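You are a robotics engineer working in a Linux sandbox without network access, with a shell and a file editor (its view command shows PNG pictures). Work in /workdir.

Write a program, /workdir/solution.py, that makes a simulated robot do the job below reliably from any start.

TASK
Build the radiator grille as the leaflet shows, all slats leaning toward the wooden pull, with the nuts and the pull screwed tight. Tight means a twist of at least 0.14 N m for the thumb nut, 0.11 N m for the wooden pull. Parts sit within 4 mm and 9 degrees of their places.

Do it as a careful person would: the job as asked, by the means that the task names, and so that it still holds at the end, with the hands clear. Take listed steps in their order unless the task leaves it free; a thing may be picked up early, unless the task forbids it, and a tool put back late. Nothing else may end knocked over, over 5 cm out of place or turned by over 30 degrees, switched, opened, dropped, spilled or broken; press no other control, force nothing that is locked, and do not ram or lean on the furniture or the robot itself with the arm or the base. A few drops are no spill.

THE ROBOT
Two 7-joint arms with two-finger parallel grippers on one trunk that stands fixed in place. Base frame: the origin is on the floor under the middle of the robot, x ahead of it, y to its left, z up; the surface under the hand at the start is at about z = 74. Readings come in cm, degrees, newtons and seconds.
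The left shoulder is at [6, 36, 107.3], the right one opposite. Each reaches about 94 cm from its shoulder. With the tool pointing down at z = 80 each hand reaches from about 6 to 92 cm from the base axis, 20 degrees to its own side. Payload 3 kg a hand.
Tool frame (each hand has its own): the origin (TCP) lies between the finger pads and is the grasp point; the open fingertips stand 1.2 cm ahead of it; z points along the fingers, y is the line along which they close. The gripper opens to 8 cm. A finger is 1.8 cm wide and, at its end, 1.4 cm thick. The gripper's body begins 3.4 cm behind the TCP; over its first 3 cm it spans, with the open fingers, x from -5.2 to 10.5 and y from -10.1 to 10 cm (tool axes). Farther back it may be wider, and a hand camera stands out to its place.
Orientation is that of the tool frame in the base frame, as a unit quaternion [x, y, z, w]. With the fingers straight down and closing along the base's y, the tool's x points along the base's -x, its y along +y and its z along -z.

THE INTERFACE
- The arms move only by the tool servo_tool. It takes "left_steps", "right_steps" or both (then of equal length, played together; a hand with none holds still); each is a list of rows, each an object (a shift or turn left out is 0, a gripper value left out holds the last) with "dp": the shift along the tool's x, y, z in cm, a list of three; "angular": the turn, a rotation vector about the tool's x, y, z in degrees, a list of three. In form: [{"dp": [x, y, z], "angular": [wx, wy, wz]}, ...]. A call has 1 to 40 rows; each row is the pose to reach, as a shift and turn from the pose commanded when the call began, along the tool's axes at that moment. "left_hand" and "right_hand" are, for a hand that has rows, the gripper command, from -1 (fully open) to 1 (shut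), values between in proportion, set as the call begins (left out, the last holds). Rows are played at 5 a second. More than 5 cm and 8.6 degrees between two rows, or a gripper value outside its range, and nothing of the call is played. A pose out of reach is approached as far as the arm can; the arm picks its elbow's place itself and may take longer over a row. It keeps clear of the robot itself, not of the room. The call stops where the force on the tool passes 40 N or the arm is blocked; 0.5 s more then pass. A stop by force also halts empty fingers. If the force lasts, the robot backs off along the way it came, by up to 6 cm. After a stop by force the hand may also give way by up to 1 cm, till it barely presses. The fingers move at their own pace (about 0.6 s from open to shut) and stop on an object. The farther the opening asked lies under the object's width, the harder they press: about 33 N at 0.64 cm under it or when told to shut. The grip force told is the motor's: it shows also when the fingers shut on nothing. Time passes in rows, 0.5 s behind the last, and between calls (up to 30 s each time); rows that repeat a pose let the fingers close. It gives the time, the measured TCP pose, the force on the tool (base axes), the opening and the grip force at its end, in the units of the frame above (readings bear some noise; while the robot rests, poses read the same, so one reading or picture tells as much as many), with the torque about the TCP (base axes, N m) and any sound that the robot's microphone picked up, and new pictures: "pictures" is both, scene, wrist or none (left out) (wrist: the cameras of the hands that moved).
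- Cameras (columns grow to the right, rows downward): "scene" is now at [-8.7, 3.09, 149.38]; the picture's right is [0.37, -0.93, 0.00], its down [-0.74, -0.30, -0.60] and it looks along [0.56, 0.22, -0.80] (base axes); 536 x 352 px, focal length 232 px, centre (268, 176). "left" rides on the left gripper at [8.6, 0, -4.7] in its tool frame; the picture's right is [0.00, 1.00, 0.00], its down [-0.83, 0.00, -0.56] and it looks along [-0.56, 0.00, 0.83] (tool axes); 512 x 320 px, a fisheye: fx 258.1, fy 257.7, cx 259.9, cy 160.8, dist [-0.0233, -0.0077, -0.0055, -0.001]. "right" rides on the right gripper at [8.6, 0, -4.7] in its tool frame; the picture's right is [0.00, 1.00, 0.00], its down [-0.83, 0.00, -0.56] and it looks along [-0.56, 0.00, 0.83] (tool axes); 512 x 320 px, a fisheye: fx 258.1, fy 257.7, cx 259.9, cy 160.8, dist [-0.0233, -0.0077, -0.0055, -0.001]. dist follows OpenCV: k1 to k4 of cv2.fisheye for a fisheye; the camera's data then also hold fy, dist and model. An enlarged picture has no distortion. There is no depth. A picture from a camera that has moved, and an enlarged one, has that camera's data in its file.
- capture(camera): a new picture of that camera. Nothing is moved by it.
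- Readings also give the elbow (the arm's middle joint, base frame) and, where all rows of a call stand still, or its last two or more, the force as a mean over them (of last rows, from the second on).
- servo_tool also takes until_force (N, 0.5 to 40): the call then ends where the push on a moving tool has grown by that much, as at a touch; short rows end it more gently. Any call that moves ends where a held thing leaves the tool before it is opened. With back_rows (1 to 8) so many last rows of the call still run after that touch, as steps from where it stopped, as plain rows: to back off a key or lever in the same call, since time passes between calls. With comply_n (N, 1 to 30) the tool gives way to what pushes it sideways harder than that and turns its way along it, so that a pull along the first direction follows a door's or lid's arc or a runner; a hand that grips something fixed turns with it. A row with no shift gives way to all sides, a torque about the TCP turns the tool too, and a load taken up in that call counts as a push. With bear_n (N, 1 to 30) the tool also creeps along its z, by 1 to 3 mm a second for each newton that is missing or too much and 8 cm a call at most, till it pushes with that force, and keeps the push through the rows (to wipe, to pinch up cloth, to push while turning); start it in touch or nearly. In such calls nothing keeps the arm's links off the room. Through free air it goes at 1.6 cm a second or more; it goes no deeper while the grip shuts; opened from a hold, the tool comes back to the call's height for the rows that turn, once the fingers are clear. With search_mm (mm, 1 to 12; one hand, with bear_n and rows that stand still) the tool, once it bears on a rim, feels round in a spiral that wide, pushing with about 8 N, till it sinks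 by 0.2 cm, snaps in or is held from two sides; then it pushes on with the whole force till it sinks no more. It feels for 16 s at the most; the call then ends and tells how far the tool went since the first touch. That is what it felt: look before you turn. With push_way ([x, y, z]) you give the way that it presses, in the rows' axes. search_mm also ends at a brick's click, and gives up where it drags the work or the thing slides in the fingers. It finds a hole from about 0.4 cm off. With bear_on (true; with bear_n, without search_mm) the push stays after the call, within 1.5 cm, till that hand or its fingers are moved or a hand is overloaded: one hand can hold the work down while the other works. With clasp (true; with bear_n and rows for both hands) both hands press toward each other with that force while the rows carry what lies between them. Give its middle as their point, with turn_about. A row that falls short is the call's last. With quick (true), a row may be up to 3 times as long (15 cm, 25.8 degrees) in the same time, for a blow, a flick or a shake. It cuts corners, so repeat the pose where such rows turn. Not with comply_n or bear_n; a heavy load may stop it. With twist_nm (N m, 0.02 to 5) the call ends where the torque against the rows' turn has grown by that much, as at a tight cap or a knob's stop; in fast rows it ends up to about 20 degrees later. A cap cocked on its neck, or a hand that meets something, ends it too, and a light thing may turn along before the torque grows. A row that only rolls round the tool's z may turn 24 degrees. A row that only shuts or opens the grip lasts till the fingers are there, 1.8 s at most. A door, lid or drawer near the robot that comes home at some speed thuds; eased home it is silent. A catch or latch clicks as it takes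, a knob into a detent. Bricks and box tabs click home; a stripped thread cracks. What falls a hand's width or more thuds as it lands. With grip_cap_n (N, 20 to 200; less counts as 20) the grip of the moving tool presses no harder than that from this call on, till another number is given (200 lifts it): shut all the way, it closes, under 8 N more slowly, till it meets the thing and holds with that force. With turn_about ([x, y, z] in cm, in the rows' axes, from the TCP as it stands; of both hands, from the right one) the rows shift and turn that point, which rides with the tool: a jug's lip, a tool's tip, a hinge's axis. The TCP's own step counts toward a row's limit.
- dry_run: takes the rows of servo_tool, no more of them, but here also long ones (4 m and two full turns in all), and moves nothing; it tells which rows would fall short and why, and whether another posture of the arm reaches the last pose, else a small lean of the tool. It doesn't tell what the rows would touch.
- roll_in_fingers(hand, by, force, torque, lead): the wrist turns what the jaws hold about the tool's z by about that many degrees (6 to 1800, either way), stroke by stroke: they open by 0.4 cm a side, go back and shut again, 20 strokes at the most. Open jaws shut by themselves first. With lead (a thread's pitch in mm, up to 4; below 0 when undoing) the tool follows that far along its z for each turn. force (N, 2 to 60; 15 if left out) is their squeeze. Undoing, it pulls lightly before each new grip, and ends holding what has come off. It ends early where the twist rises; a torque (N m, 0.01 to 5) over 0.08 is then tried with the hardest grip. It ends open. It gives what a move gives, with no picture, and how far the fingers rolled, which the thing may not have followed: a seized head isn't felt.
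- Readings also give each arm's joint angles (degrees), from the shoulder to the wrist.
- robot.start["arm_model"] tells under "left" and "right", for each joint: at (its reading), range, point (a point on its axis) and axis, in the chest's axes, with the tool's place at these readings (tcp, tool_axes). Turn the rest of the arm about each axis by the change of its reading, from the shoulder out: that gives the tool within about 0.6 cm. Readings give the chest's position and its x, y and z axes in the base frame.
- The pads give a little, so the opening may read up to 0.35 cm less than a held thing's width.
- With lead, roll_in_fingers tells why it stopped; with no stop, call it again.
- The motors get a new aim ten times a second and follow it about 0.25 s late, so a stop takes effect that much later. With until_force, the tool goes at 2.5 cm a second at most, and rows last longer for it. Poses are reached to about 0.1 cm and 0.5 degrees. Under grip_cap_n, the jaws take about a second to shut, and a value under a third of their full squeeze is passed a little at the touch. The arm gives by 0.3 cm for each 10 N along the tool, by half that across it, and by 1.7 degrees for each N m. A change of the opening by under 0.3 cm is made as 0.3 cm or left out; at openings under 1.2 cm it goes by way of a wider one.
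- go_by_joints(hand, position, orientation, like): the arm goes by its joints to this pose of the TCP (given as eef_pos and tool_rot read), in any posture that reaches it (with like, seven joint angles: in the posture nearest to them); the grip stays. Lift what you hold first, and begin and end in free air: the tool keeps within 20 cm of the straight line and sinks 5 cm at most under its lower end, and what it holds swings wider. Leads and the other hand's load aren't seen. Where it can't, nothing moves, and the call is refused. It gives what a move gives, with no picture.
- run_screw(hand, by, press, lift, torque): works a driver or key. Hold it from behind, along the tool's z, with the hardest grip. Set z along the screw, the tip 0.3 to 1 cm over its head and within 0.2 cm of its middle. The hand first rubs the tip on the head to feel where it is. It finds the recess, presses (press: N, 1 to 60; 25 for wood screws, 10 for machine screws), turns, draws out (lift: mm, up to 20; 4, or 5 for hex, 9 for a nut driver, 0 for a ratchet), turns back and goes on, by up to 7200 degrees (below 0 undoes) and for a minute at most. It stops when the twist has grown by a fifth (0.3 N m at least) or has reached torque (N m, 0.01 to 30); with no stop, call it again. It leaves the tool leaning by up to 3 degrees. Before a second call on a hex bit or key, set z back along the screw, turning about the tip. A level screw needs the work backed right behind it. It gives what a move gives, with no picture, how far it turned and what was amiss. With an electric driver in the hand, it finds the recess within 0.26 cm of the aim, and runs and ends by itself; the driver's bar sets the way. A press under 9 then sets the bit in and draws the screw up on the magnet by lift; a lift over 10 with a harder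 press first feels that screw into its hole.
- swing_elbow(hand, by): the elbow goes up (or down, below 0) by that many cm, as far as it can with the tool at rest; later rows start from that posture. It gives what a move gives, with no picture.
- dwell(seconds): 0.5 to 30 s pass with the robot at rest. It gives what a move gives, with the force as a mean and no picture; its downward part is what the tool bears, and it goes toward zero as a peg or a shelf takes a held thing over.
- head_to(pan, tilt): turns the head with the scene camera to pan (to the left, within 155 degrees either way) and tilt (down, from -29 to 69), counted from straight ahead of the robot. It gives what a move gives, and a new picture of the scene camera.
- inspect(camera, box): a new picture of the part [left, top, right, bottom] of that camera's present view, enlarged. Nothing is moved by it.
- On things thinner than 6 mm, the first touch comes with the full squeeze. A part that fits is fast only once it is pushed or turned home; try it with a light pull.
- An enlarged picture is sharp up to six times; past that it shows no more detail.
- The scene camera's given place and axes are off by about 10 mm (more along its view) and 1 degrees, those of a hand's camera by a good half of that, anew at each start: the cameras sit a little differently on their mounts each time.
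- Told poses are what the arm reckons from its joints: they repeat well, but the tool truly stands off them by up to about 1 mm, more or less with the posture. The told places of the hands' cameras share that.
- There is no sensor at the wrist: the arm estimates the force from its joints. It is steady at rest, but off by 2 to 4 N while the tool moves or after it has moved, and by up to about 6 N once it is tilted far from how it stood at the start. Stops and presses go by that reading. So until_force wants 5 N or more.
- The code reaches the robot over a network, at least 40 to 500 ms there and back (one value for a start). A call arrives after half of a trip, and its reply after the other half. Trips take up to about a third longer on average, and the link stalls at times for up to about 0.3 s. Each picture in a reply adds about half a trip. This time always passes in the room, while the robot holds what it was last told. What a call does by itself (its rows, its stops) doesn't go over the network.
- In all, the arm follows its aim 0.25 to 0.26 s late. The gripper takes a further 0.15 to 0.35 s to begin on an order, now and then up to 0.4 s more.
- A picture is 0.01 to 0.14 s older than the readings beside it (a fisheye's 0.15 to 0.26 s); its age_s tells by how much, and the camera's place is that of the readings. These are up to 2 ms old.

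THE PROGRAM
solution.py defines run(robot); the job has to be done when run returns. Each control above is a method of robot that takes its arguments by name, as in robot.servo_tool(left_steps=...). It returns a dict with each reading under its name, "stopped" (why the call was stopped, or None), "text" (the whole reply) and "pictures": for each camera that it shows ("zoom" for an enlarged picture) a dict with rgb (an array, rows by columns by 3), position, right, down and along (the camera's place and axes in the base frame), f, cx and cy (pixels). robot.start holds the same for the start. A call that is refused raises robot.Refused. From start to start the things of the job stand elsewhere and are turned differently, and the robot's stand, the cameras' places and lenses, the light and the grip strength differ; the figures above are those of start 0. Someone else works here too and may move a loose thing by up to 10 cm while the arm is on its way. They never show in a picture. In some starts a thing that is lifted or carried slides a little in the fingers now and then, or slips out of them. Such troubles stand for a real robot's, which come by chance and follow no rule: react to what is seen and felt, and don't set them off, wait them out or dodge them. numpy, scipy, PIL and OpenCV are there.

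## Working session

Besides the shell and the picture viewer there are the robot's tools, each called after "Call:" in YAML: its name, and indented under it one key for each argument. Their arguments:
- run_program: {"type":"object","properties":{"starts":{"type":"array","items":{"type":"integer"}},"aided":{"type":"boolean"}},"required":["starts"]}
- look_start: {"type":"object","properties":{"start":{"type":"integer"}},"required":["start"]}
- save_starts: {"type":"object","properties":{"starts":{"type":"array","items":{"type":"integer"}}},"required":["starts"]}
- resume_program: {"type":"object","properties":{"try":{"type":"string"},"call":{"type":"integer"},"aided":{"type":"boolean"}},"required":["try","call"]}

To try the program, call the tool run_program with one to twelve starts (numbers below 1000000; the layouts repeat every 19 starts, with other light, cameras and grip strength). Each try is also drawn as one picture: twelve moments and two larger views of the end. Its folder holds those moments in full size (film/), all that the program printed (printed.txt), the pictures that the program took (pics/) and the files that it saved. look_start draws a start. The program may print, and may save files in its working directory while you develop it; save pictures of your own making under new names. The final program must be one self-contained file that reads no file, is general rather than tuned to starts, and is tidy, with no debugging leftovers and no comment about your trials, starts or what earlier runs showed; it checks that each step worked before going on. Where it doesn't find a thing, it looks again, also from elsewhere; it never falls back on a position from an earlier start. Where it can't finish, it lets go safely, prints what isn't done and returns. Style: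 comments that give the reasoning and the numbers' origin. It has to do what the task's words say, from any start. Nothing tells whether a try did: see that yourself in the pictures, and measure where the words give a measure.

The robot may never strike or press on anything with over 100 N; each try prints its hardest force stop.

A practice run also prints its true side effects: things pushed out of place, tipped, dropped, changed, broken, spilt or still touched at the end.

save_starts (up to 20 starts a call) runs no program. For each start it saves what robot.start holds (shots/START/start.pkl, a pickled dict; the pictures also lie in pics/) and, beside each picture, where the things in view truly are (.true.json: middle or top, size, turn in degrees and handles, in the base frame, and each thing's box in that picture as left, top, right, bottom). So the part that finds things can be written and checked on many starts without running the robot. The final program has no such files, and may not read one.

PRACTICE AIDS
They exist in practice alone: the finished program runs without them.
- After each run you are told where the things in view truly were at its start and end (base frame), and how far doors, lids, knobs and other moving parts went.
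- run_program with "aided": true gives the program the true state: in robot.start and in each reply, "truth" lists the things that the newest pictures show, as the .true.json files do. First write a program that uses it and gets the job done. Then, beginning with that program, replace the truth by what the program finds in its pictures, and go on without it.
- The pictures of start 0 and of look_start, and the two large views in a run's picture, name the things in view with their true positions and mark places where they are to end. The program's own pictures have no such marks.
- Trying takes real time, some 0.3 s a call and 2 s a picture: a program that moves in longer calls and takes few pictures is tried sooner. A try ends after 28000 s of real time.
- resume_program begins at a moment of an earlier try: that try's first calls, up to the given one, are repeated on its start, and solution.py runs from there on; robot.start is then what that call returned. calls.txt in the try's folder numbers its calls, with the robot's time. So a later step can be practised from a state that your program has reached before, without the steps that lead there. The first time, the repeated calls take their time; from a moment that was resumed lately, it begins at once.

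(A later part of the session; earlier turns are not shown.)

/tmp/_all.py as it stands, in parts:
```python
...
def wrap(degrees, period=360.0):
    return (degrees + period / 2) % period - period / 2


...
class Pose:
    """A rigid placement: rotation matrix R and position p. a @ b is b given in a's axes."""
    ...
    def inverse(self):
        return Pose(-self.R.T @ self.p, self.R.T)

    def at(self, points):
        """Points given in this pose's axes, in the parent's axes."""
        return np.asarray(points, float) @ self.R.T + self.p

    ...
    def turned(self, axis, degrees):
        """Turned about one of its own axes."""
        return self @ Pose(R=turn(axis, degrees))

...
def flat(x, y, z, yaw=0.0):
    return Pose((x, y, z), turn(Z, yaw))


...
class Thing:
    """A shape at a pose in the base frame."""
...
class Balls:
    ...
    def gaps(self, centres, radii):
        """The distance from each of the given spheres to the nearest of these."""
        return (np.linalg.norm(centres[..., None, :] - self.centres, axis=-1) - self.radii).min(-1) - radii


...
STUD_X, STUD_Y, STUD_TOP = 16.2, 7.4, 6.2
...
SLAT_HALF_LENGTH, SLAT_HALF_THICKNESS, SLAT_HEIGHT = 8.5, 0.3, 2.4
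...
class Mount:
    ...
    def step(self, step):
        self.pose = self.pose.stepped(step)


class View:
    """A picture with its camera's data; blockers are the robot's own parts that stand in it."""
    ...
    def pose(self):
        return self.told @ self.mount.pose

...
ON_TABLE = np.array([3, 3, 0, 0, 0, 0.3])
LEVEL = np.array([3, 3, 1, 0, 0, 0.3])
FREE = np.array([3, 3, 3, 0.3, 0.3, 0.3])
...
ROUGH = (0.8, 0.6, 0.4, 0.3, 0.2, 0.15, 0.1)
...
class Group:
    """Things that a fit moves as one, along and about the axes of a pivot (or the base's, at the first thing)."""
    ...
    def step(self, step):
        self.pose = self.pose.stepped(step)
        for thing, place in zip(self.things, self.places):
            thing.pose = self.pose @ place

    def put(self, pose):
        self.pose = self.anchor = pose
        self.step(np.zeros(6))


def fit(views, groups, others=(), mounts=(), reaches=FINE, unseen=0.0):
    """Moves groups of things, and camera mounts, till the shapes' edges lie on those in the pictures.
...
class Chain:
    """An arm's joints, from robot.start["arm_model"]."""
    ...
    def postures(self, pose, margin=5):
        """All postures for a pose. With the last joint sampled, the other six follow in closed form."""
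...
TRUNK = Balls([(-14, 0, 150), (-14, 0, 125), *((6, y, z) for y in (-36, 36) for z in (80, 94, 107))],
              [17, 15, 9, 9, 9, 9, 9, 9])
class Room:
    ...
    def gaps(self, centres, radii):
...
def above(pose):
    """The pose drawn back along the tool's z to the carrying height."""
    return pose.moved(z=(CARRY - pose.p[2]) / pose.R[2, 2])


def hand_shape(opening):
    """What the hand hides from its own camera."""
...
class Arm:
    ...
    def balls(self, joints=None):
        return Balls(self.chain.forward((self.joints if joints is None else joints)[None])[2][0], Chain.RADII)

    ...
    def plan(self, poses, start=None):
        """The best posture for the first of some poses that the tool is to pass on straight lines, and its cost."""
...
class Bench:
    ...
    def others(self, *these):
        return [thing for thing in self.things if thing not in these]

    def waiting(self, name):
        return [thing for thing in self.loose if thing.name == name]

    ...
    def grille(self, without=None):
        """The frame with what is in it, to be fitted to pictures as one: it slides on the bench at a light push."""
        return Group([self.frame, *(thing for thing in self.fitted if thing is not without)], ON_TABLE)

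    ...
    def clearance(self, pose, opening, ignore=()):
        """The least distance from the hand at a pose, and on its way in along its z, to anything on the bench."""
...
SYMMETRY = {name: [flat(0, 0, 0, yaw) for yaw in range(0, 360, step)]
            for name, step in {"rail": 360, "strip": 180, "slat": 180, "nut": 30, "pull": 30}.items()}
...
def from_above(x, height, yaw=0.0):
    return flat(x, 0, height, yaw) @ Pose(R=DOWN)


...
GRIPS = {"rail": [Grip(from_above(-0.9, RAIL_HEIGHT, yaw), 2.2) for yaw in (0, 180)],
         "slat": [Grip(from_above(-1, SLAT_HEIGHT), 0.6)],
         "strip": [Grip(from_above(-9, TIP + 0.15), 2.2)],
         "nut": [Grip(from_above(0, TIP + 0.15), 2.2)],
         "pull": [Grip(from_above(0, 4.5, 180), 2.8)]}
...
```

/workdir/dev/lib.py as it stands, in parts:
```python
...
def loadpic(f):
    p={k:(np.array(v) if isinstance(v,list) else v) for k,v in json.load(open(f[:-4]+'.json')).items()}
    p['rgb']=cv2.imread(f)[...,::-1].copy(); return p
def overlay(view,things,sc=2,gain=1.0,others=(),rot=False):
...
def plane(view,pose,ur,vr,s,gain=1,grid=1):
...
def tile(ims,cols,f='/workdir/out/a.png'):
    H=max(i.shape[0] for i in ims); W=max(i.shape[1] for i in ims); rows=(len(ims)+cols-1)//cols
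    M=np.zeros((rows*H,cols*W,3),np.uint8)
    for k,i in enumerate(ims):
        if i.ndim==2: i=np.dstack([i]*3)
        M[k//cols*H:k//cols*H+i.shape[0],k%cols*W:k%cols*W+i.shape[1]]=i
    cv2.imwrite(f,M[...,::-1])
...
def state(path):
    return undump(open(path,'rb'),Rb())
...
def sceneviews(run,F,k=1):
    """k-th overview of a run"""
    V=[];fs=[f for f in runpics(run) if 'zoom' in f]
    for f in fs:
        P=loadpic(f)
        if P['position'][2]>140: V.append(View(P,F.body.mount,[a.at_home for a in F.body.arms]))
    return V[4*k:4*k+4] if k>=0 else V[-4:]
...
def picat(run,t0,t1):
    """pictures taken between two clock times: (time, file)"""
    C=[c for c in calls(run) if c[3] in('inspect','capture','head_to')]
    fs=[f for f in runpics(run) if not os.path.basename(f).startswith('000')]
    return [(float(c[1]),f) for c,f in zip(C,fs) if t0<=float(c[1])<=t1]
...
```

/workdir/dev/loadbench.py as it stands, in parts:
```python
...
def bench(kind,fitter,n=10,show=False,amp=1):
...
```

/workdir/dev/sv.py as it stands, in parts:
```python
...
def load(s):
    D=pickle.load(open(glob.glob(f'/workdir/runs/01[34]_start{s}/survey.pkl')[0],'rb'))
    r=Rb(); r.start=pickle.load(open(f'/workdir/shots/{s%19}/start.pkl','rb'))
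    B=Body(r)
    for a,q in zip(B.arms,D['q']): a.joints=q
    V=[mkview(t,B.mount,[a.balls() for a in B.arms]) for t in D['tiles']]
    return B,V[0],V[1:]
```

View /workdir/out/a.png

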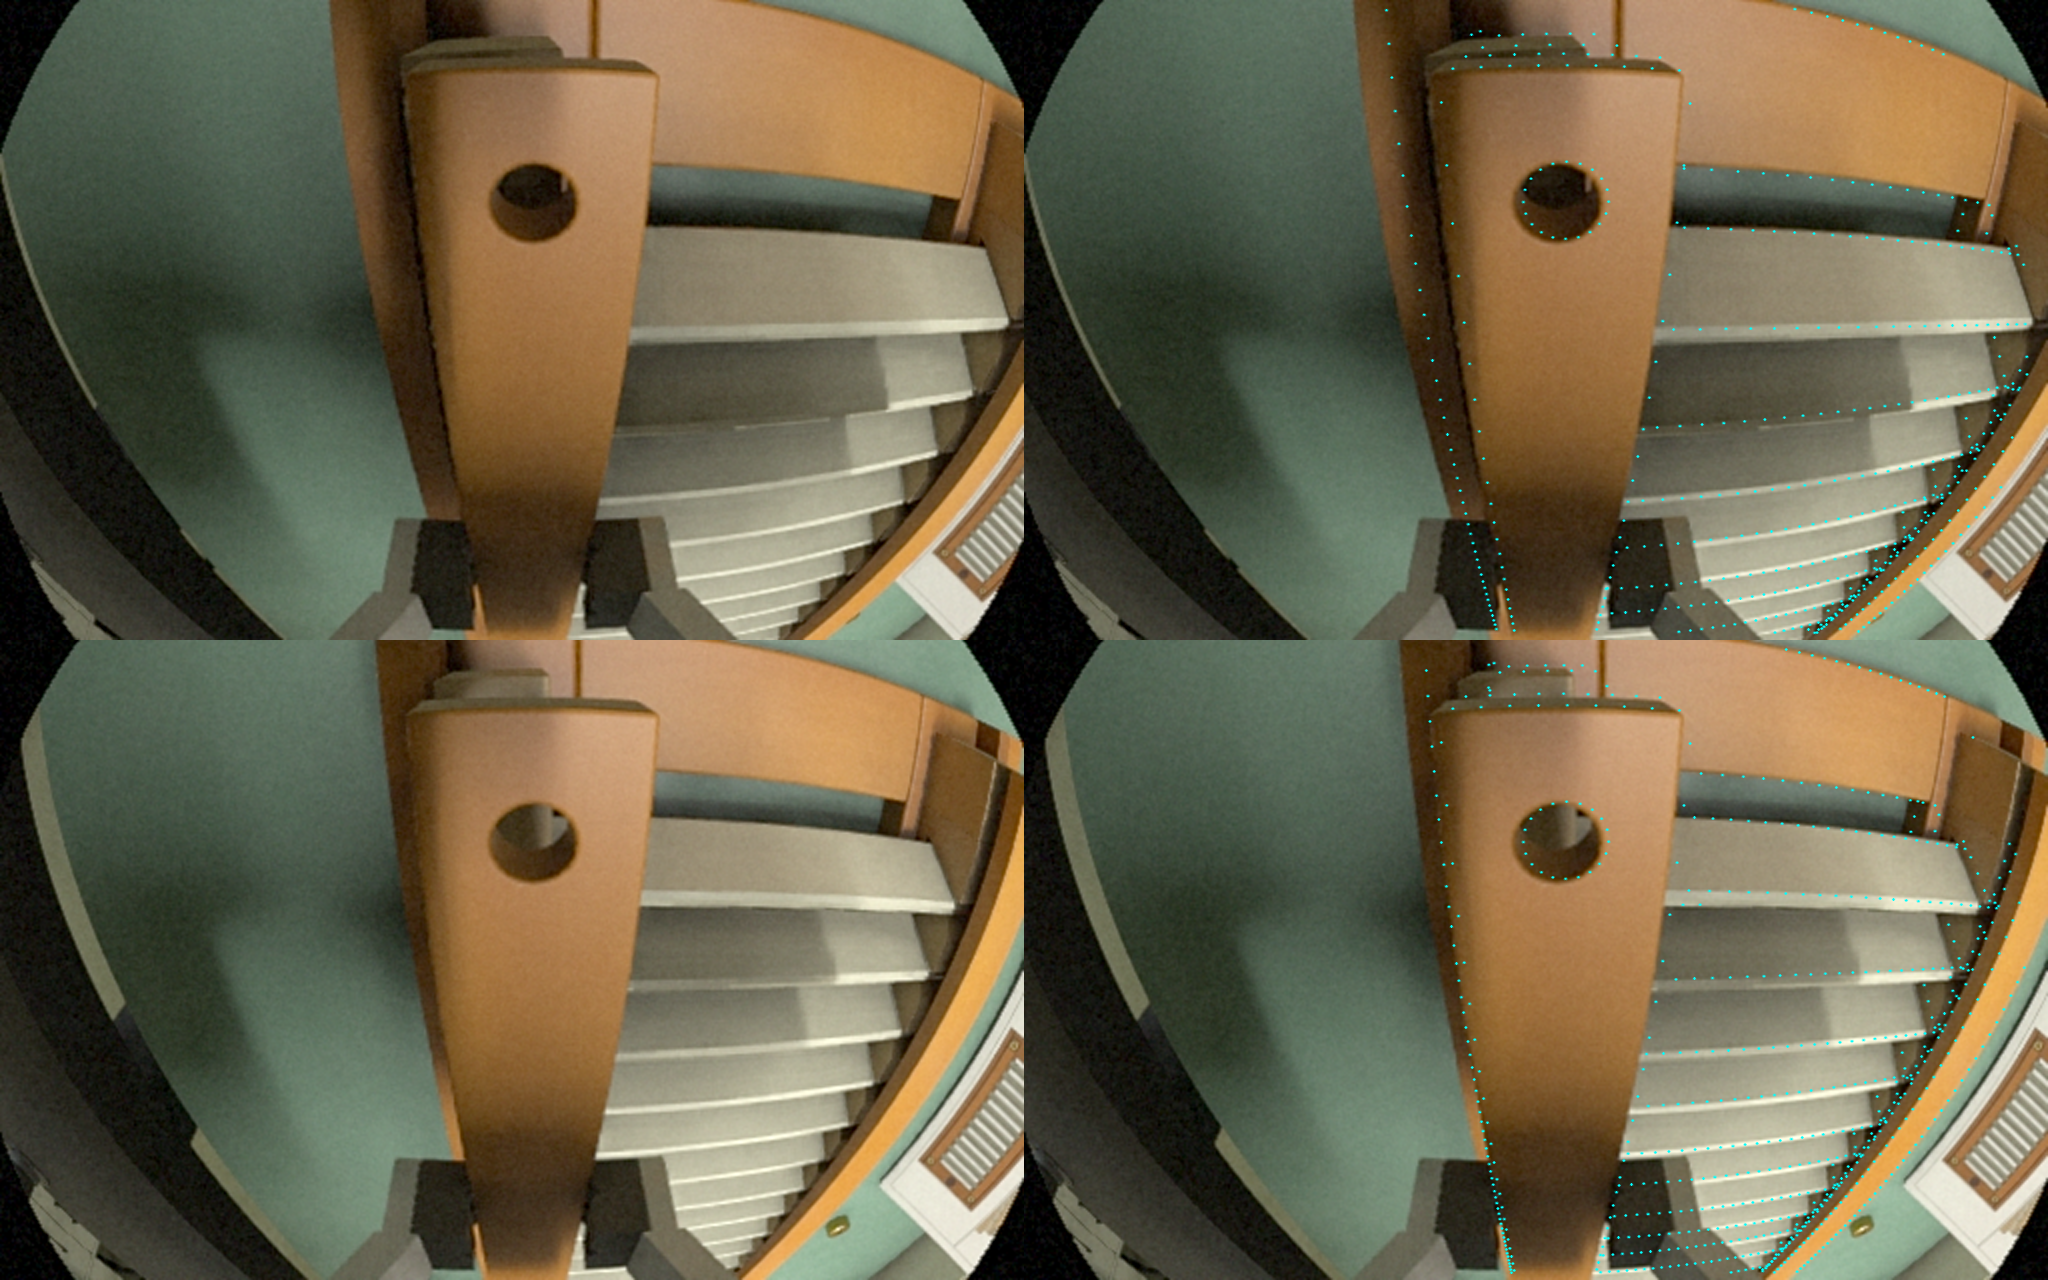

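```bash
cd /workdir/dev; ./r <<'E'
run='026_start47'
F=state(pk(run)[0]); B=F.bench; a=F.body.left
print('frame',B.frame.pose.p,B.frame.pose.yaw, 'hold',a.hold.p)
for t in B.fitted:
    l=B.frame.pose.inverse()@t.pose
    if t.name!='slat': print(t.name,l.p,Rotation.from_matrix(l.R).as_euler('xyz',True))
P=picat(run,590,652)
g0=B.grille()
for t,f in P[:8]:
    V=View(loadpic(f),a.mount)
    tool=V.told@a.told_camera.inverse()
    V.blockers=[Thing('h',hand_shape(2.1),tool)]
    a.load.pose=tool@a.hold
    out=[]
    for spread in (ON_TABLE,LEVEL,FREE):
      for only in (0,1):
        g0.put(flat(53.2,22.6,74,wrap(-89.05-F.bench.frame.pose.yaw+g0.pose.yaw)))
        g=Group([B.frame],spread) if only else Group(B.grille().things,spread)
        s,=fit([V],[g],B.things,reaches=ROUGH)
        stud=B.frame.pose.at((-STUD_X,-STUD_Y,STUD_TOP)); stud=min((B.frame.pose.at((e*STUD_X,k*STUD_Y,STUD_TOP)) for e in(1,-1) for k in (1,-1)),key=lambda p:np.linalg.norm(p-tool.p))
        out.append('%.2f %s %.2f'%(s,stud.round(2),B.frame.pose.yaw))
        g0.step(np.zeros(6))
    print(t,round(tool.p[2],1),'hole',a.load.pose.at((-STUD_X,0,0)).round(2),'%.2f'%a.load.pose.yaw); print('    ',' | '.join(out[:2]),'\n    ',' | '.join(out[2:4]),'\n    ',' | '.join(out[4:]))
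E
```

```text
frame [53.622 22.695 74.   ] -89.42332197843656 hold [-9.11  -0.025  1.805]
rail [ 0.015 -7.397  1.499] [-0.351 -0.026  0.108]
rail [0.019 7.39  1.366] [-0.006 -0.086  0.014]
strip [0.075 7.4   4.538] [-0.006  0.675  0.034]
594.4 88.0 hole [45.69 38.65 86.93] -89.37
     0.73 [45.94 38.8  80.2 ] -89.36 | 0.80 [45.51 38.71 80.2 ] -88.81 
     0.74 [45.78 38.85 80.36] -89.50 | 0.81 [45.51 38.7  80.22] -88.78 
     0.76 [45.53 38.81 80.39] -89.09 | 0.89 [45.13 38.79 79.07] -88.93
599.7 81.6 hole [46.03 38.88 80.51] -89.34
     0.59 [45.49 38.8  80.2 ] -88.89 | 0.98 [45.5  38.81 80.2 ] -89.01 
     0.61 [45.61 38.89 80.52] -89.75 | 0.98 [45.5  38.82 80.2 ] -89.02 
     0.68 [45.29 38.78 80.06] -89.10 | 0.97 [45.24 38.83 79.83] -88.73
602.7 84.5 hole [46.03 38.89 83.47] -89.34
     0.55 [45.51 38.78 80.2 ] -88.98 | 0.93 [45.52 38.79 80.2 ] -89.05 
     0.71 [45.66 38.98 80.49] -89.49 | 0.93 [45.46 38.8  79.97] -89.11 
     0.74 [45.47 38.87 80.33] -89.16 | 1.00 [45.   38.82 79.32] -88.89
607.5 81.6 hole [45.96 38.85 80.45] -88.85
     0.56 [45.48 38.82 80.2 ] -89.00 | 0.93 [45.48 38.81 80.2 ] -88.98 
     0.63 [45.6  38.86 80.5 ] -89.62 | 0.93 [45.44 38.8  80.08] -88.98 
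     0.66 [45.24 38.74 80.07] -89.05 | 0.94 [45.09 38.83 79.63] -88.66
610.5 84.6 hole [45.98 38.85 83.44] -88.86
     0.57 [45.51 38.79 80.2 ] -89.03 | 0.89 [45.51 38.8  80.2 ] -89.07 
     0.69 [45.65 39.   80.48] -89.59 | 0.96 [45.45 38.81 79.94] -89.09 
     0.68 [45.42 38.84 80.19] -89.32 | 0.99 [44.93 38.83 79.16] -88.85
615.4 81.6 hole [46.14 38.86 80.46] -89.33
     0.62 [45.49 38.81 80.2 ] -88.94 | 0.97 [45.5  38.81 80.2 ] -88.96 
     0.63 [45.6  38.77 80.48] -89.39 | 0.95 [45.47 38.79 80.13] -88.94 
     0.69 [45.45 38.88 80.24] -89.39 | 0.94 [45.15 38.82 79.7 ] -88.63
618.5 84.5 hole [46.16 38.86 83.41] -89.35
     0.58 [45.51 38.78 80.2 ] -88.99 | 0.91 [45.52 38.8  80.2 ] -89.07 
     0.65 [45.65 38.91 80.51] -89.57 | 0.91 [45.52 38.8  80.2 ] -89.08 
     0.73 [45.47 38.88 80.34] -89.14 | 0.97 [44.99 38.83 79.29] -88.82
623.4 81.6 hole [46.15 38.77 80.4 ] -89.32
     0.60 [45.49 38.83 80.2 ] -88.99 | 0.93 [45.5  38.83 80.2 ] -88.99 
     0.69 [45.56 38.93 80.41] -88.97 | 0.95 [45.48 38.82 80.13] -89.00 
     0.69 [45.44 38.9  80.16] -89.32 | 0.92 [45.11 38.84 79.66] -88.65
```

```bash
cd /workdir/dev; ./r <<'E'
run='026_start47'
F=state(pk(run)[0]); B=F.bench; a=F.body.left
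P=picat(run,555,590); print([(t,os.path.basename(f)) for t,f in P])
ims=[overlay(View(loadpic(f),a.mount),[],2) for t,f in P[1:4]]
V=sceneviews(run,F,-1)
v=V[3]; 
pose=Pose((60.7,22.7,78),np.c_[-Y,Z,-X])
ims.append(plane(v,pose,(-20,20),(-5,5),25))
tile(ims,2)
E
ls /workdir/runs/026_start47/film; grep -n "572\|573\|574\|57[5-9] " /workdir/runs/026_start47/trace.txt | grep "^[0-9]*:5[67]" | cut -c1-200
```

```text
[(555.0, '405_left.png'), (564.4, '412_left.png'), (570.3, '416_left.png'), (577.1, '422_left.png'), (581.9, '426_zoom.png'), (584.9, '429_left.png')]
00_0s.png
01_34s.png
02_87s.png
03_129s.png
04_184s.png
05_296s.png
06_412s.png
07_626s.png
08_734s.png
09_857s.png
10_1052s.png
11_1183s.png
324:572    servo 5 [60.51 31.87 80.22] err [-0.04  0.02  0.31] [-0.03  0.21  0.14] F [ 0.7  0.3 -0.9] w 2.1 28.7
326:574    servo 1 [60.51 31.87 80.22] err [-0.04  0.02 -0.  ] [-0.03  0.21  0.14] F [ 1.1  0.2 -0.9] w 3.0 0.1
327:575    servo 2 [60.57 31.82 83.2 ] err [-0.   -0.02 -0.02] [-0.03  0.04  0.14] F [ 0.   1.8 -0.9] w 3.0 0.0
328:576    servo 3 [60.59 33.85 88.03] err [0.02 0.02 0.03] [-0.03  0.04  0.06] F [ 0.3  0.8 -0.7] w 3.0 0.0
331:577 left travel [57.49 -9.63 88.  ] cost 0.6257720185564504 [[  35.   37.    7.   94.   -6.   49. -145.]]
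```

View /workdir/out/a.png

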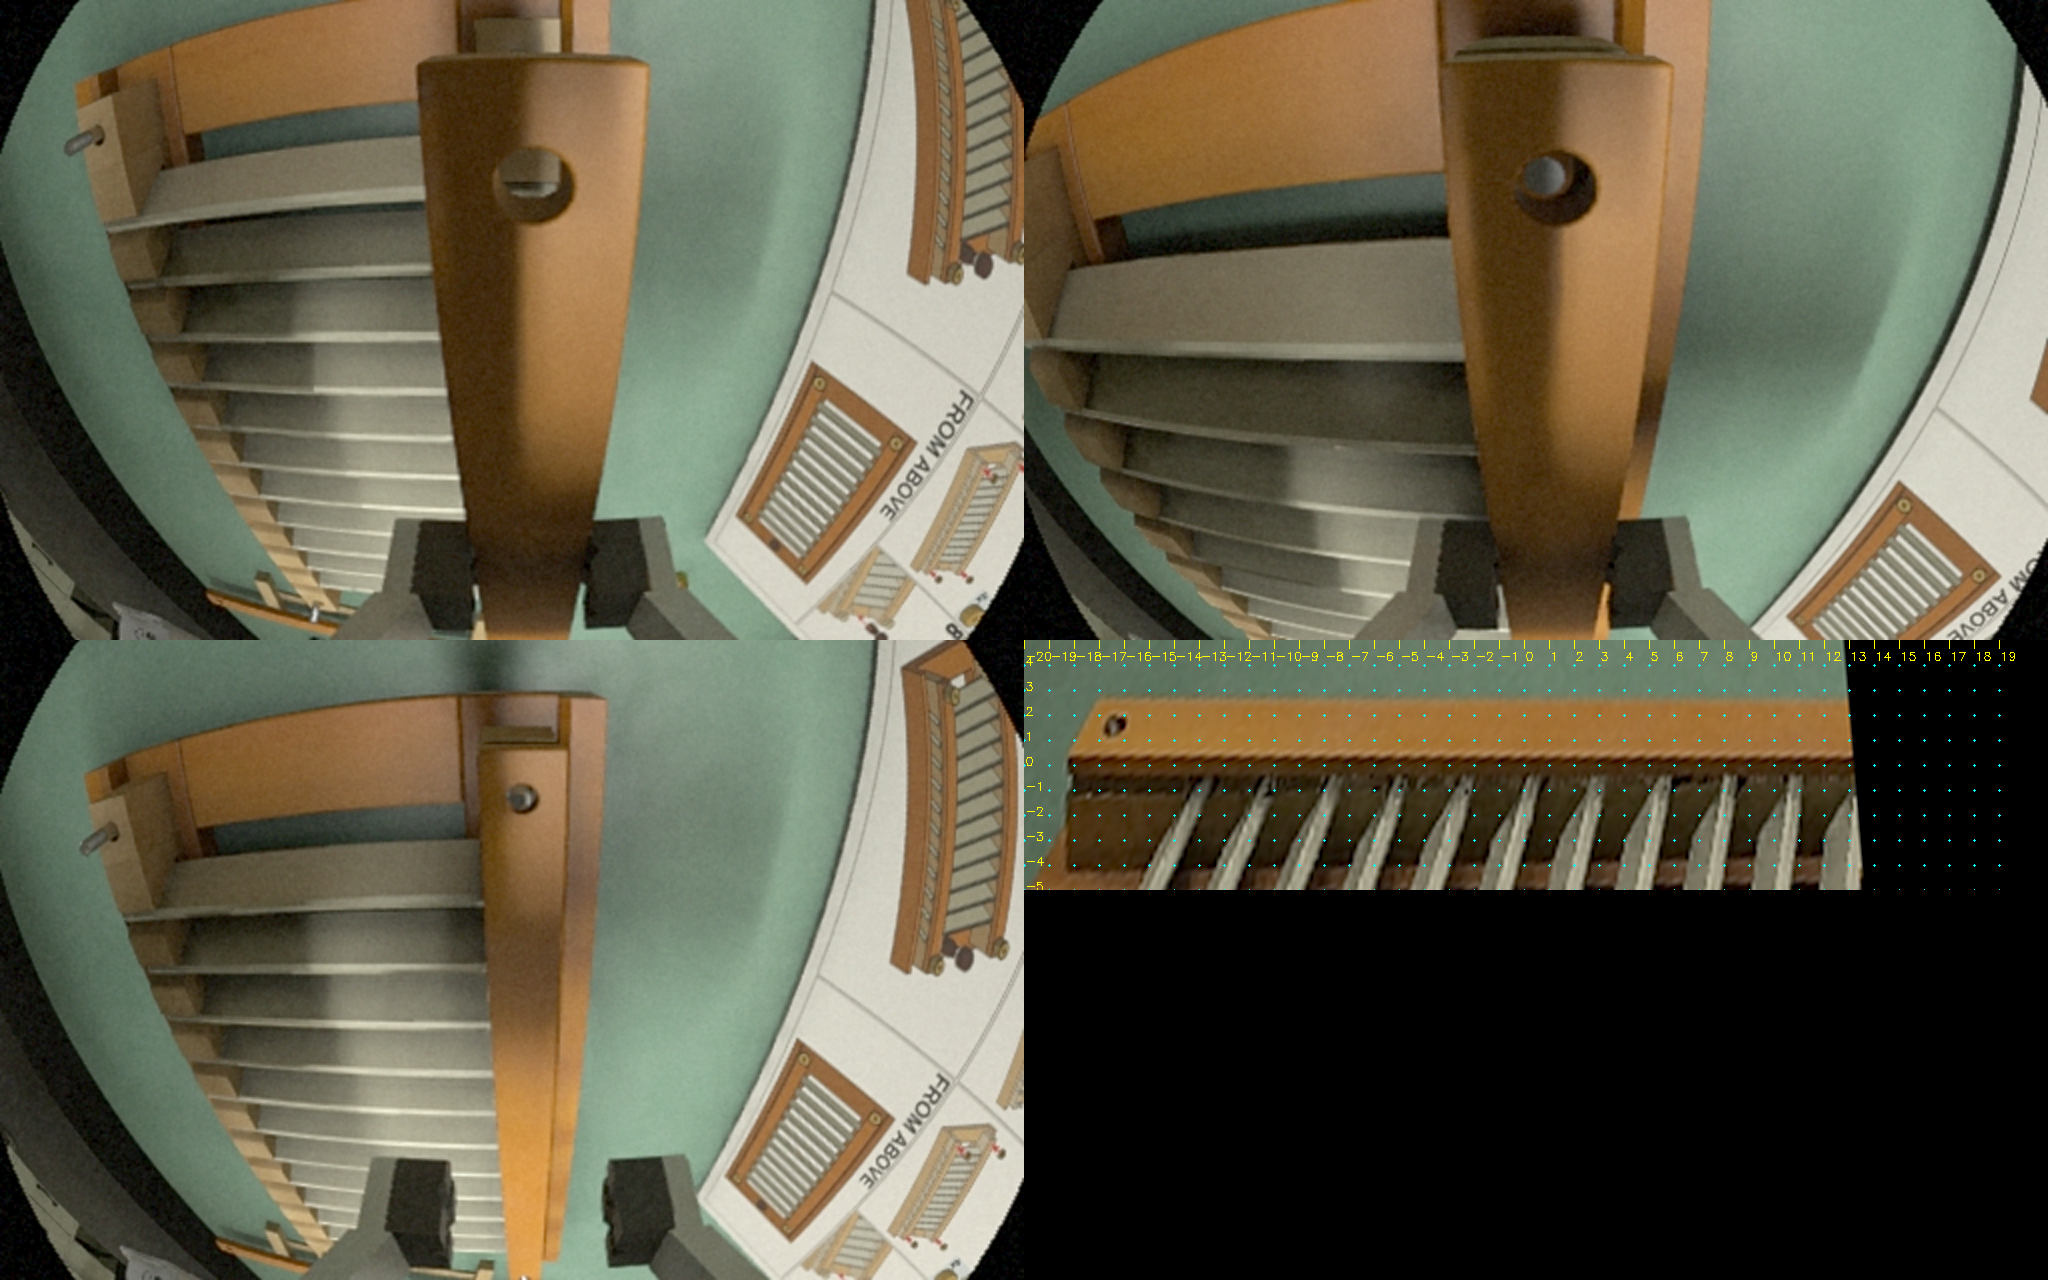

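```bash
cd /workdir/dev; head -9 /workdir/runs/026_start39/log.txt | cut -c1-330; ./r <<'E'
run='026_start39'
F=state(pk(run)[0]); B=F.bench; a=F.body.left
P=picat(run,192,203); print([(t,os.path.basename(f)) for t,f in P])
sl=min(B.waiting('slat'),key=lambda t:abs(t.pose.p[0]-70.2))
ims=[]
for t,f in P[-2:]:
    V=View(loadpic(f),a.mount)
    print(V.rgb.shape)
    sc=1000/V.rgb.shape[1]
    ims+=[overlay(V,[],sc),overlay(V,[sl],sc,others=B.others(sl))]
tile(ims,2)
E
```

```text
room 30.5 63.75 [(array([ 75.72, -53.3 ]), -2), (array([76.65,  9.1 ]), -5)]
left 5 share 0.96 mount [ 0.45 -0.1  -0.08] [-0.18  0.32 -0.11] frame [60.13 16.38 74.  ] 85.54
stud redness [0.45 0.24]
right 5 share 0.98 mount [ 0.16 -0.16  0.07] [ 0.24  0.78 -0.1 ] frame [59.96 16.4  74.  ] -94.41
stud redness [0.14 0.52]
scene share 0.95 [0.75 0.47 0.1 ] [ 0.76 -0.03 -1.49]
room 31.5 63.0 [(array([ 80.03, -54.02]), 0), (array([78.74,  9.05]), -3)]
strip [([53.4, -9.6], 3, 0.91), ([53.6, -15.0], 3, 0.78)]
rail [([36.1, 25.3], -88, 0.84), ([44.2, 15.0], -86, 0.83)]
[(197.3, '140_zoom.png'), (200.7, '144_left.png')]
(512, 512, 3)
(320, 512, 3)
```

View /workdir/out/a.png

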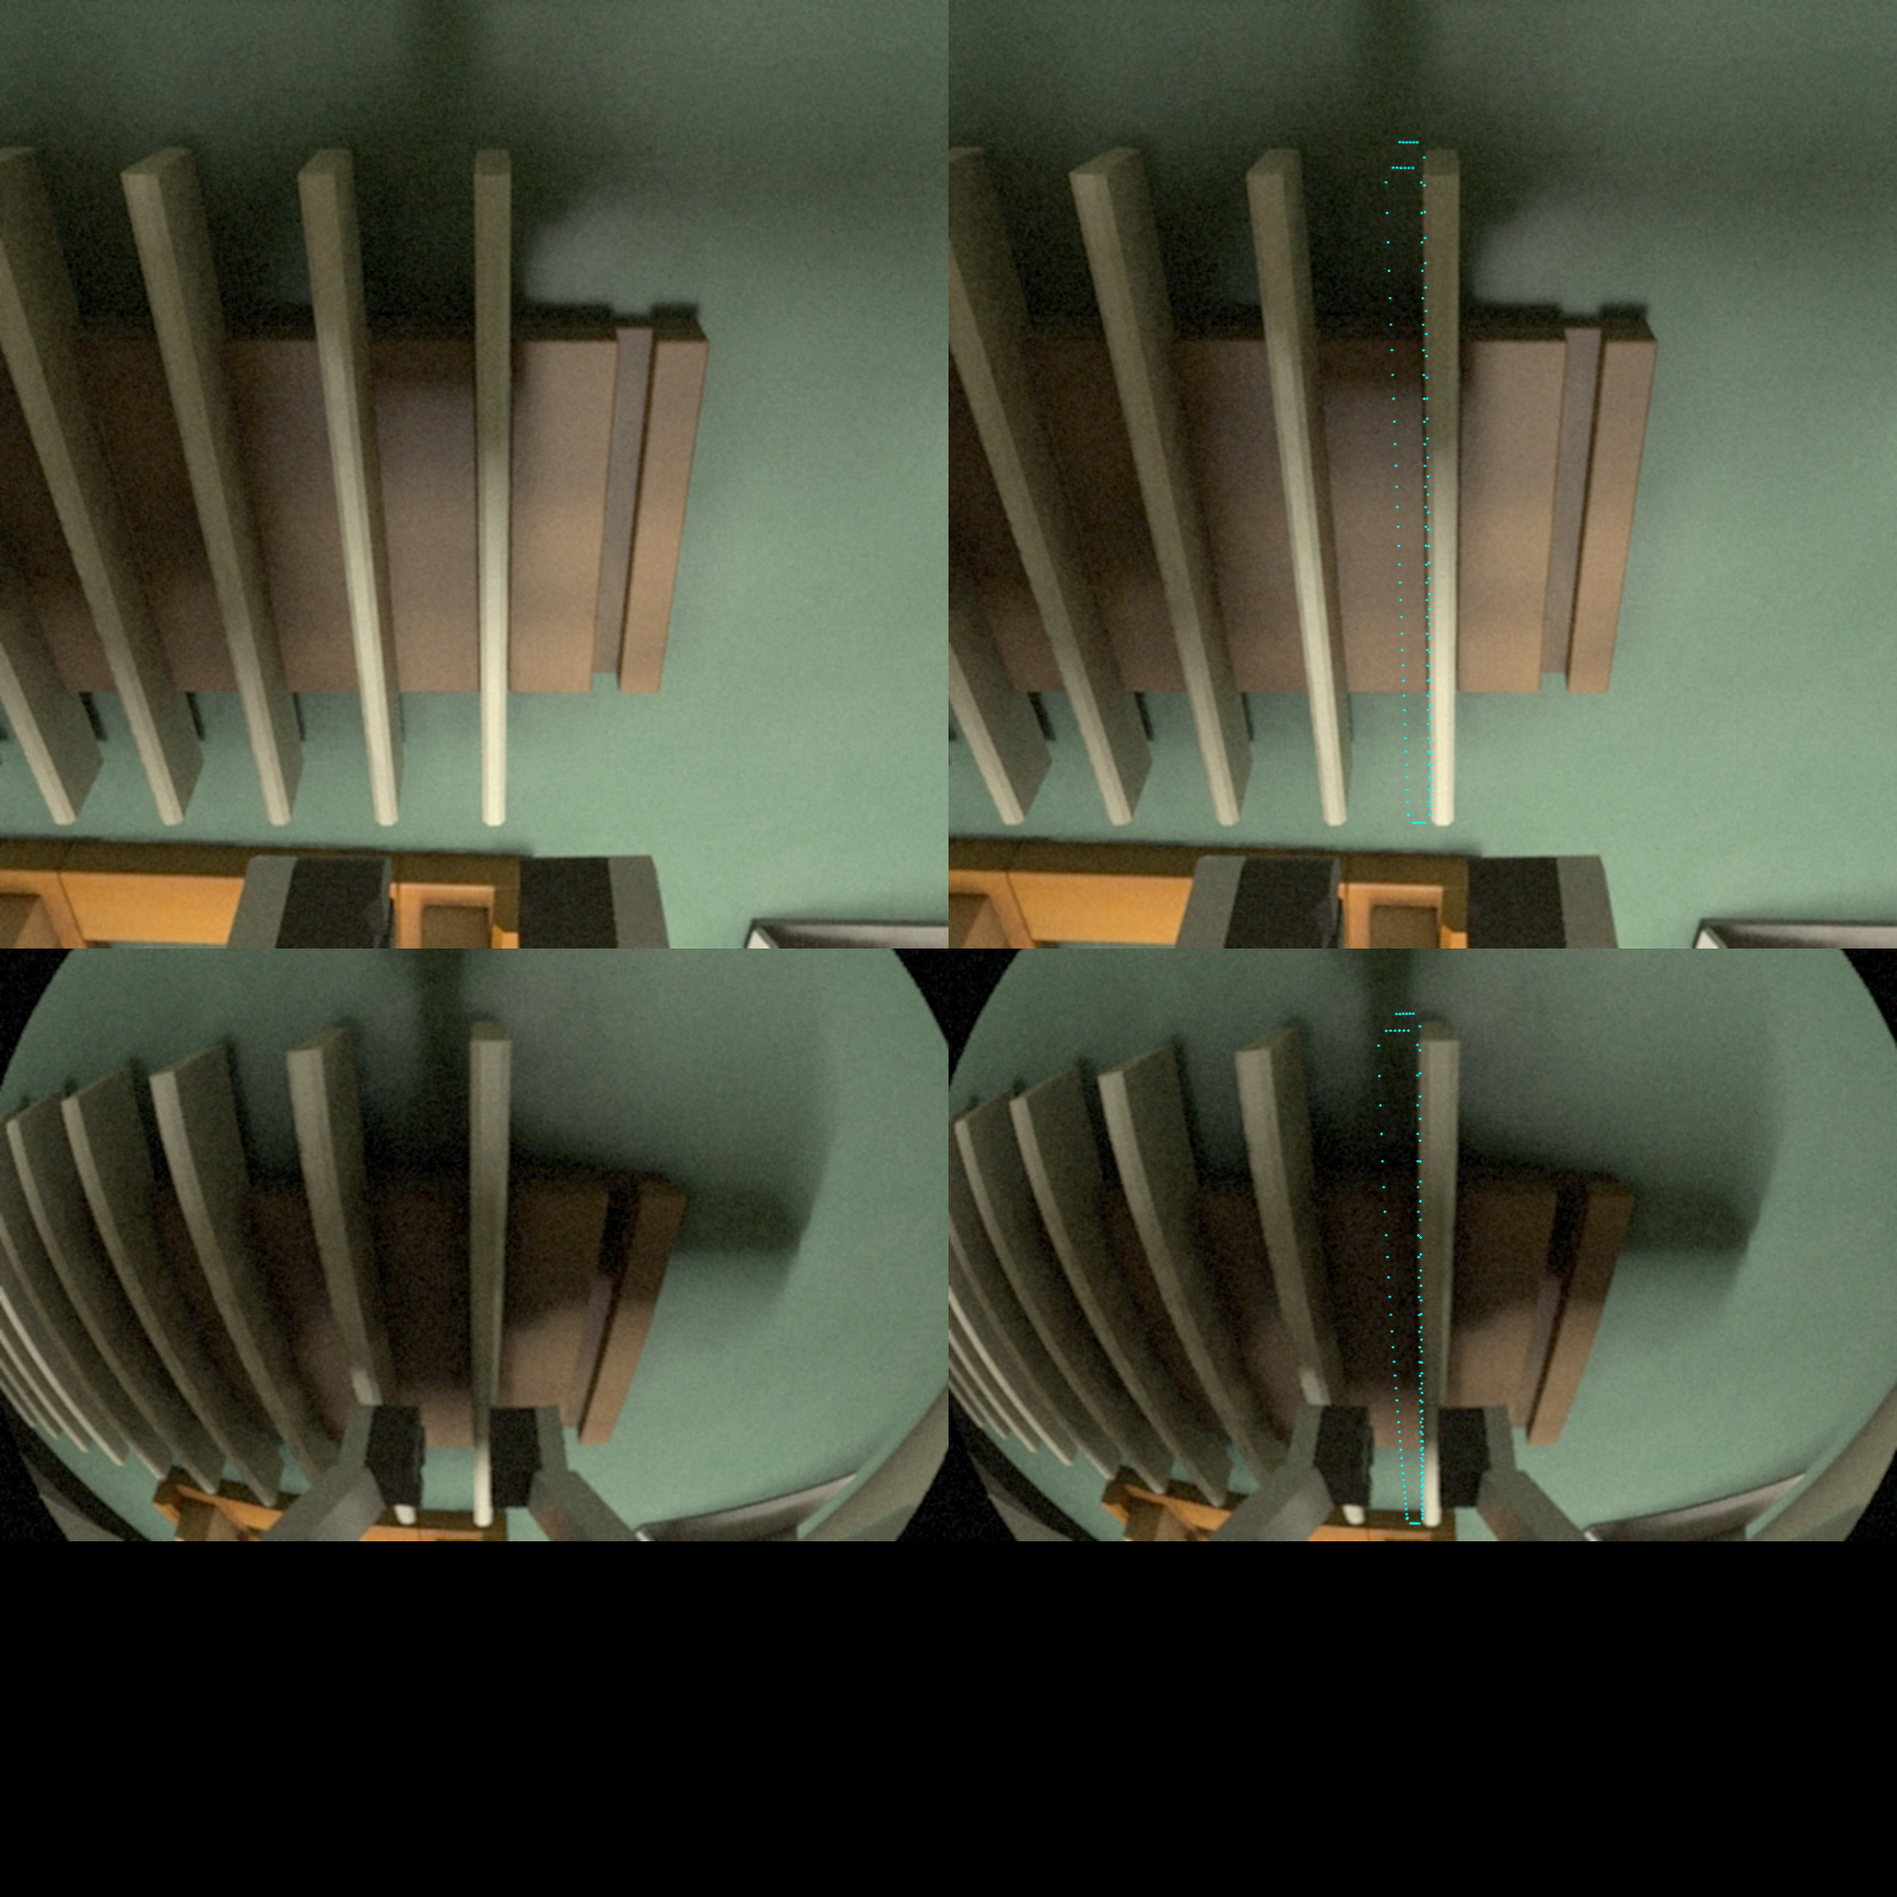

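```bash
cd /workdir/dev; ./r <<'E'
os.chdir('/tmp')
F=state(pk('026_start46')[1]); B=F.bench; R=F.body.room
print(R.front,R.left,[(t.pose.p,t.pose.yaw) for t in B.waiting('slat')])
a=F.body.left
for t in B.waiting('slat'):
  for same in SYMMETRY['slat']:
    tool=t.pose@same@GRIPS['slat'][0].pose
    J=a.chain.postures(tool); g=a.gaps(J)
    J2=a.chain.postures(above(tool)); 
    print(tool.p,round(tool.yaw),'clear',round(B.clearance(tool,1.4,[t]),2),len(J),g.max() if len(J) else 0,len(J2),a.gaps(J2).max())
    if len(J):
        q=J[g.argmax()]; c=a.balls(q).centres; print('  ',q,'\n  room',R.gaps(c,Chain.RADII).round(1),'\n  trunk',TRUNK.gaps(c,Chain.RADII).round(1))
E
grep -n "" /workdir/runs/026_start48/trace.txt | grep -E "^[0-9]+:(52[0-9]|13[0-6][0-9]) " | cut -c1-190 | head -50
```

```text
21.25 58.25 [(array([29.943, 46.21 , 74.6  ]), np.float64(77.92379652488702)), (array([27.034, 46.86 , 74.6  ]), np.float64(77.78257107373967))]
278:521    servo 5 [43.48 41.45 79.51] err [ 0.01 -0.03  0.01] [-0.    0.    0.18] F [-1.6  0.  -0.6] w 1.44 0.0
280:525    servo 10 [43.46 41.5  77.04] err [0.01 0.   0.04] [-0.   -0.   -0.12] F [-0.6  0.  -0.8] w 1.44 0.1
281:526    servo 1 [43.45 41.5  77.04] err [0.   0.   0.04] [-0.   -0.   -0.12] F [-0.4  0.1 -0.9] w 0.53 22.9
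282:528    servo 6 [43.41 41.53 87.97] err [-0.04  0.03 -0.03] [-0.16 -0.01 -0.12] F [-2.6  2.3 -3. ] w 0.53 22.9
283:528 left travel [60.4  -8.52 88.  ] cost 2.066560319635832 [[  47.   60.   -5.   51.  -14.   93. -125.]]
782:1300    servo 2 [66.53 -4.25 80.69] err [-0.01  0.02  0.04] [-0.22  0.05  0.09] F [-0.7  0.1 -1.5] w 3.04 0.1
784:1308    rolled [66.53 -4.23 80.57] [35.4 44.3 -8.8 94.2  9.5 42.3 38.8] None
785:1311    servo 8 [66.5  -4.23 80.66] err [-0.03  0.    0.01] [-0.21  0.53 -0.38] F [-0.1  0.2 -1.4] w 3.39 0.1
786:1311    roll -170 [   7.2   46.9   23.7   93.7  -25.    44.6 -111.5]
787:1312    servo 2 [66.54 -4.33 80.67] err [ 0.   -0.06  0.02] [0.05 0.22 0.09] F [-0.8 -0.2 -2.2] w 3.39 0.0
789:1320    rolled [66.47 -4.3  80.59] [32.4 43.8 -5.4 94.6  5.6 41.9 41.2] None
790:1323    servo 8 [66.54 -4.27 80.72] err [0.07 0.03 0.07] [ 0.05  0.22 -0.49] F [-1.5  0.9 -1.3] w 3.43 0.1
791:1323    roll -170 [   4.7   47.7   26.6   93.6  -28.    45.3 -110. ]
792:1324    servo 2 [66.61 -4.25 80.7 ] err [0.07 0.02 0.05] [ 0.05  0.22 -0.02] F [-1.2 -0.1 -0.4] w 3.43 0.1
794:1342    rolled [66.64 -4.19 80.62] [24.1 44.   4.  94.  -3.9 42.2  4. ] None
795:1344    servo 6 [66.61 -4.3  80.61] err [-0.03 -0.11 -0.04] [ 0.07  0.02 -0.25] F [ 0.2 -0.5 -0.7] w 3.33 0.0
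796:1344    roll -127 [   4.    48.3   27.5   93.1  -28.6   45.8 -109.6]
797:1345    servo 2 [66.57 -4.37 80.65] err [ 0.03 -0.1  -0.  ] [ 0.2  -0.16  0.09] F [ 1.2  0.  -1.1] w 3.33 0.1
799:1365    rolled [66.52 -4.34 80.55] [33.2 43.9 -6.3 94.7  6.3 41.5 53.9] None
801:1367    servo 8 [66.5  -4.21 80.64] err [-0.02  0.13 -0.01] [  0.26   0.03 -79.81] F [-0.2 -0.2 -1.3] w 3.29 0.0
802:1367    roll 177 [ 81.4  90.  -82.6  89.3  90.2  82.3 118.9]Traceback (most recent call last):
  File "/workdir/dev/_snip.py", line 11, in <module>
    print(tool.p,round(tool.yaw),'clear',round(B.clearance(tool,1.4,[t]),2),len(J),g.max() if len(J) else 0,len(J2),a.gaps(J2).max())
                                                                                                                    ~~~~~~~~~~~~~~^^
    return umr_maximum(a, axis, None, out, keepdims, initial, where)
ValueError: zero-size array to reduction operation maximum which has no identity
```

```bash
cd /workdir/dev; ./r <<'E'
os.chdir('/tmp')
F=state(pk('026_start46')[1]); B=F.bench; R=F.body.room
print(F.body.left.chain.limits.T)
for t in B.waiting('slat'):
 for a in F.body.arms:
  for same in SYMMETRY['slat']:
   for x in (-1,-5,5):
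    row=[]
    for tilt in (-24,-12,0,12,24,35):
      tool=t.pose@same@from_above(x,SLAT_HEIGHT).turned(Y,tilt)
      row.append('%5.1f/%5.1f/%4.1f'%(a.plan([tool])[1],a.plan([above(tool)])[1],B.clearance(tool,1.4,[t])))
    print(a.side[0],t.pose.p[0].round(),round(tool.yaw),x,*row)
E
```

```text
[[-164.  -99. -164.    6. -164.  -33. -209.]
 [ 164.   99.  164.  174.  164.  179.  119.]]
l 30.0 -102 -1   3.2/  7.8/ 0.3   2.7/  6.1/ 0.3   3.4/  inf/ 0.3   3.8/  5.8/ 0.3   3.2/  inf/-4.1   5.0/  inf/-8.6
l 30.0 -102 -5   3.2/ 10.7/ 0.3   3.0/  7.1/ 0.3   2.5/  inf/ 0.3   inf/  inf/ 0.3   3.8/  5.5/-0.1   2.1/  inf/-4.7
l 30.0 -102 5   3.0/  6.1/ 0.3   2.9/  7.2/ 0.3   4.9/  8.4/ 0.3   8.3/  inf/-4.3   inf/  inf/-9.9   inf/  inf/-14.5
l 30.0 78 -1   6.8/  inf/-10.6   7.1/  inf/-5.4   5.5/  inf/ 0.3   5.1/  6.1/ 0.3   3.9/  7.0/ 0.3   3.6/  inf/ 0.3
l 30.0 78 -5   inf/  inf/-14.5   inf/  inf/-9.3   inf/  inf/-3.5   inf/  9.8/-2.4   8.0/  6.4/-1.0   4.8/  7.4/ 0.3
l 30.0 78 5   3.8/  6.6/-4.7   inf/  inf/ 0.3   3.7/  inf/ 0.3   3.6/  8.7/ 0.3   3.6/ 12.9/ 0.3   3.9/  inf/ 0.3
r 30.0 -102 -1   4.0/  1.3/ 0.3   inf/  5.3/ 0.3   inf/  inf/ 0.3   inf/  inf/ 0.3   inf/  inf/-4.1   inf/  inf/-8.6
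r 30.0 -102 -5   0.8/  1.2/ 0.3   3.7/  3.2/ 0.3   inf/  inf/ 0.3   inf/  inf/ 0.3   inf/  inf/-0.1   inf/  inf/-4.7
r 30.0 -102 5   inf/  3.7/ 0.3   inf/  inf/ 0.3   inf/  inf/ 0.3   inf/  inf/-4.3   inf/  inf/-9.9   inf/  inf/-14.5
r 30.0 78 -1   inf/  inf/-10.6   inf/  inf/-5.4   inf/  inf/ 0.3   inf/  8.6/ 0.3   inf/  1.8/ 0.3   3.0/  0.9/ 0.3
r 30.0 78 -5   inf/  inf/-14.5   inf/  inf/-9.3   inf/  inf/-3.5   inf/  inf/-2.4   inf/  3.7/-1.0   inf/  0.5/ 0.3
r 30.0 78 5   inf/  inf/-4.7   inf/  inf/ 0.3   inf/  inf/ 0.3   3.7/  3.2/ 0.3   0.8/  1.4/ 0.3   2.6/  1.0/ 0.3
l 27.0 -102 -1   4.4/ 11.2/ 0.3   3.6/  6.7/ 0.3   3.0/  inf/ 0.3   inf/  inf/ 0.3   5.3/  inf/-4.7   7.2/  inf/-9.3
l 27.0 -102 -5   5.6/ 16.5/ 0.3   4.7/ 10.4/ 0.3   3.2/ 15.8/ 0.3   inf/  inf/ 0.3   inf/  7.6/-0.8   3.5/  inf/-5.4
l 27.0 -102 5   3.9/  6.8/ 0.3   4.1/  6.4/ 0.3   6.7/  inf/ 0.3   inf/  inf/-5.0   inf/  inf/-10.6   inf/  inf/-15.2
l 27.0 78 -1   9.4/  inf/-11.2   9.9/  inf/-6.1   7.8/  inf/-0.2   5.9/  6.3/ 0.3   5.8/ 10.2/ 0.3   4.6/  inf/ 0.3
l 27.0 78 -5   inf/  inf/-15.1   inf/  inf/-10.0   inf/  inf/-4.1   inf/  9.0/-3.1  10.6/  7.7/-1.6   6.5/ 10.6/ 0.0
l 27.0 78 5   inf/  9.0/-5.4   inf/  inf/-0.2   4.5/ 15.8/ 0.3   5.9/ 13.2/ 0.3   7.7/ 17.5/ 0.3   7.5/  inf/ 0.3
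r 27.0 -102 -1   8.7/  3.6/ 0.3   inf/  inf/ 0.3   inf/  inf/ 0.3   inf/  inf/ 0.3   inf/  inf/-4.7   inf/  inf/-9.3
r 27.0 -102 -5   2.1/  5.9/ 0.3   8.5/  7.6/ 0.3   inf/  inf/ 0.3   inf/  inf/ 0.3   inf/  inf/-0.8   inf/  inf/-5.4
r 27.0 -102 5   inf/  8.1/ 0.3   inf/  inf/ 0.3   inf/  inf/ 0.3   inf/  inf/-5.0   inf/  inf/-10.6   inf/  inf/-15.2
r 27.0 78 -1   inf/  inf/-11.2   inf/  inf/-6.1   inf/  inf/-0.2   inf/  inf/ 0.3   inf/  4.6/ 0.3   4.6/  5.5/ 0.3
r 27.0 78 -5   inf/  inf/-15.1   inf/  inf/-10.0   inf/  inf/-4.1   inf/  inf/-3.1   inf/  8.2/-1.6   inf/  2.6/ 0.0
r 27.0 78 5   inf/  inf/-5.4   inf/  inf/-0.2   inf/  inf/ 0.3   8.5/  7.6/ 0.3   3.3/  6.8/ 0.3   3.9/  6.1/ 0.3
```

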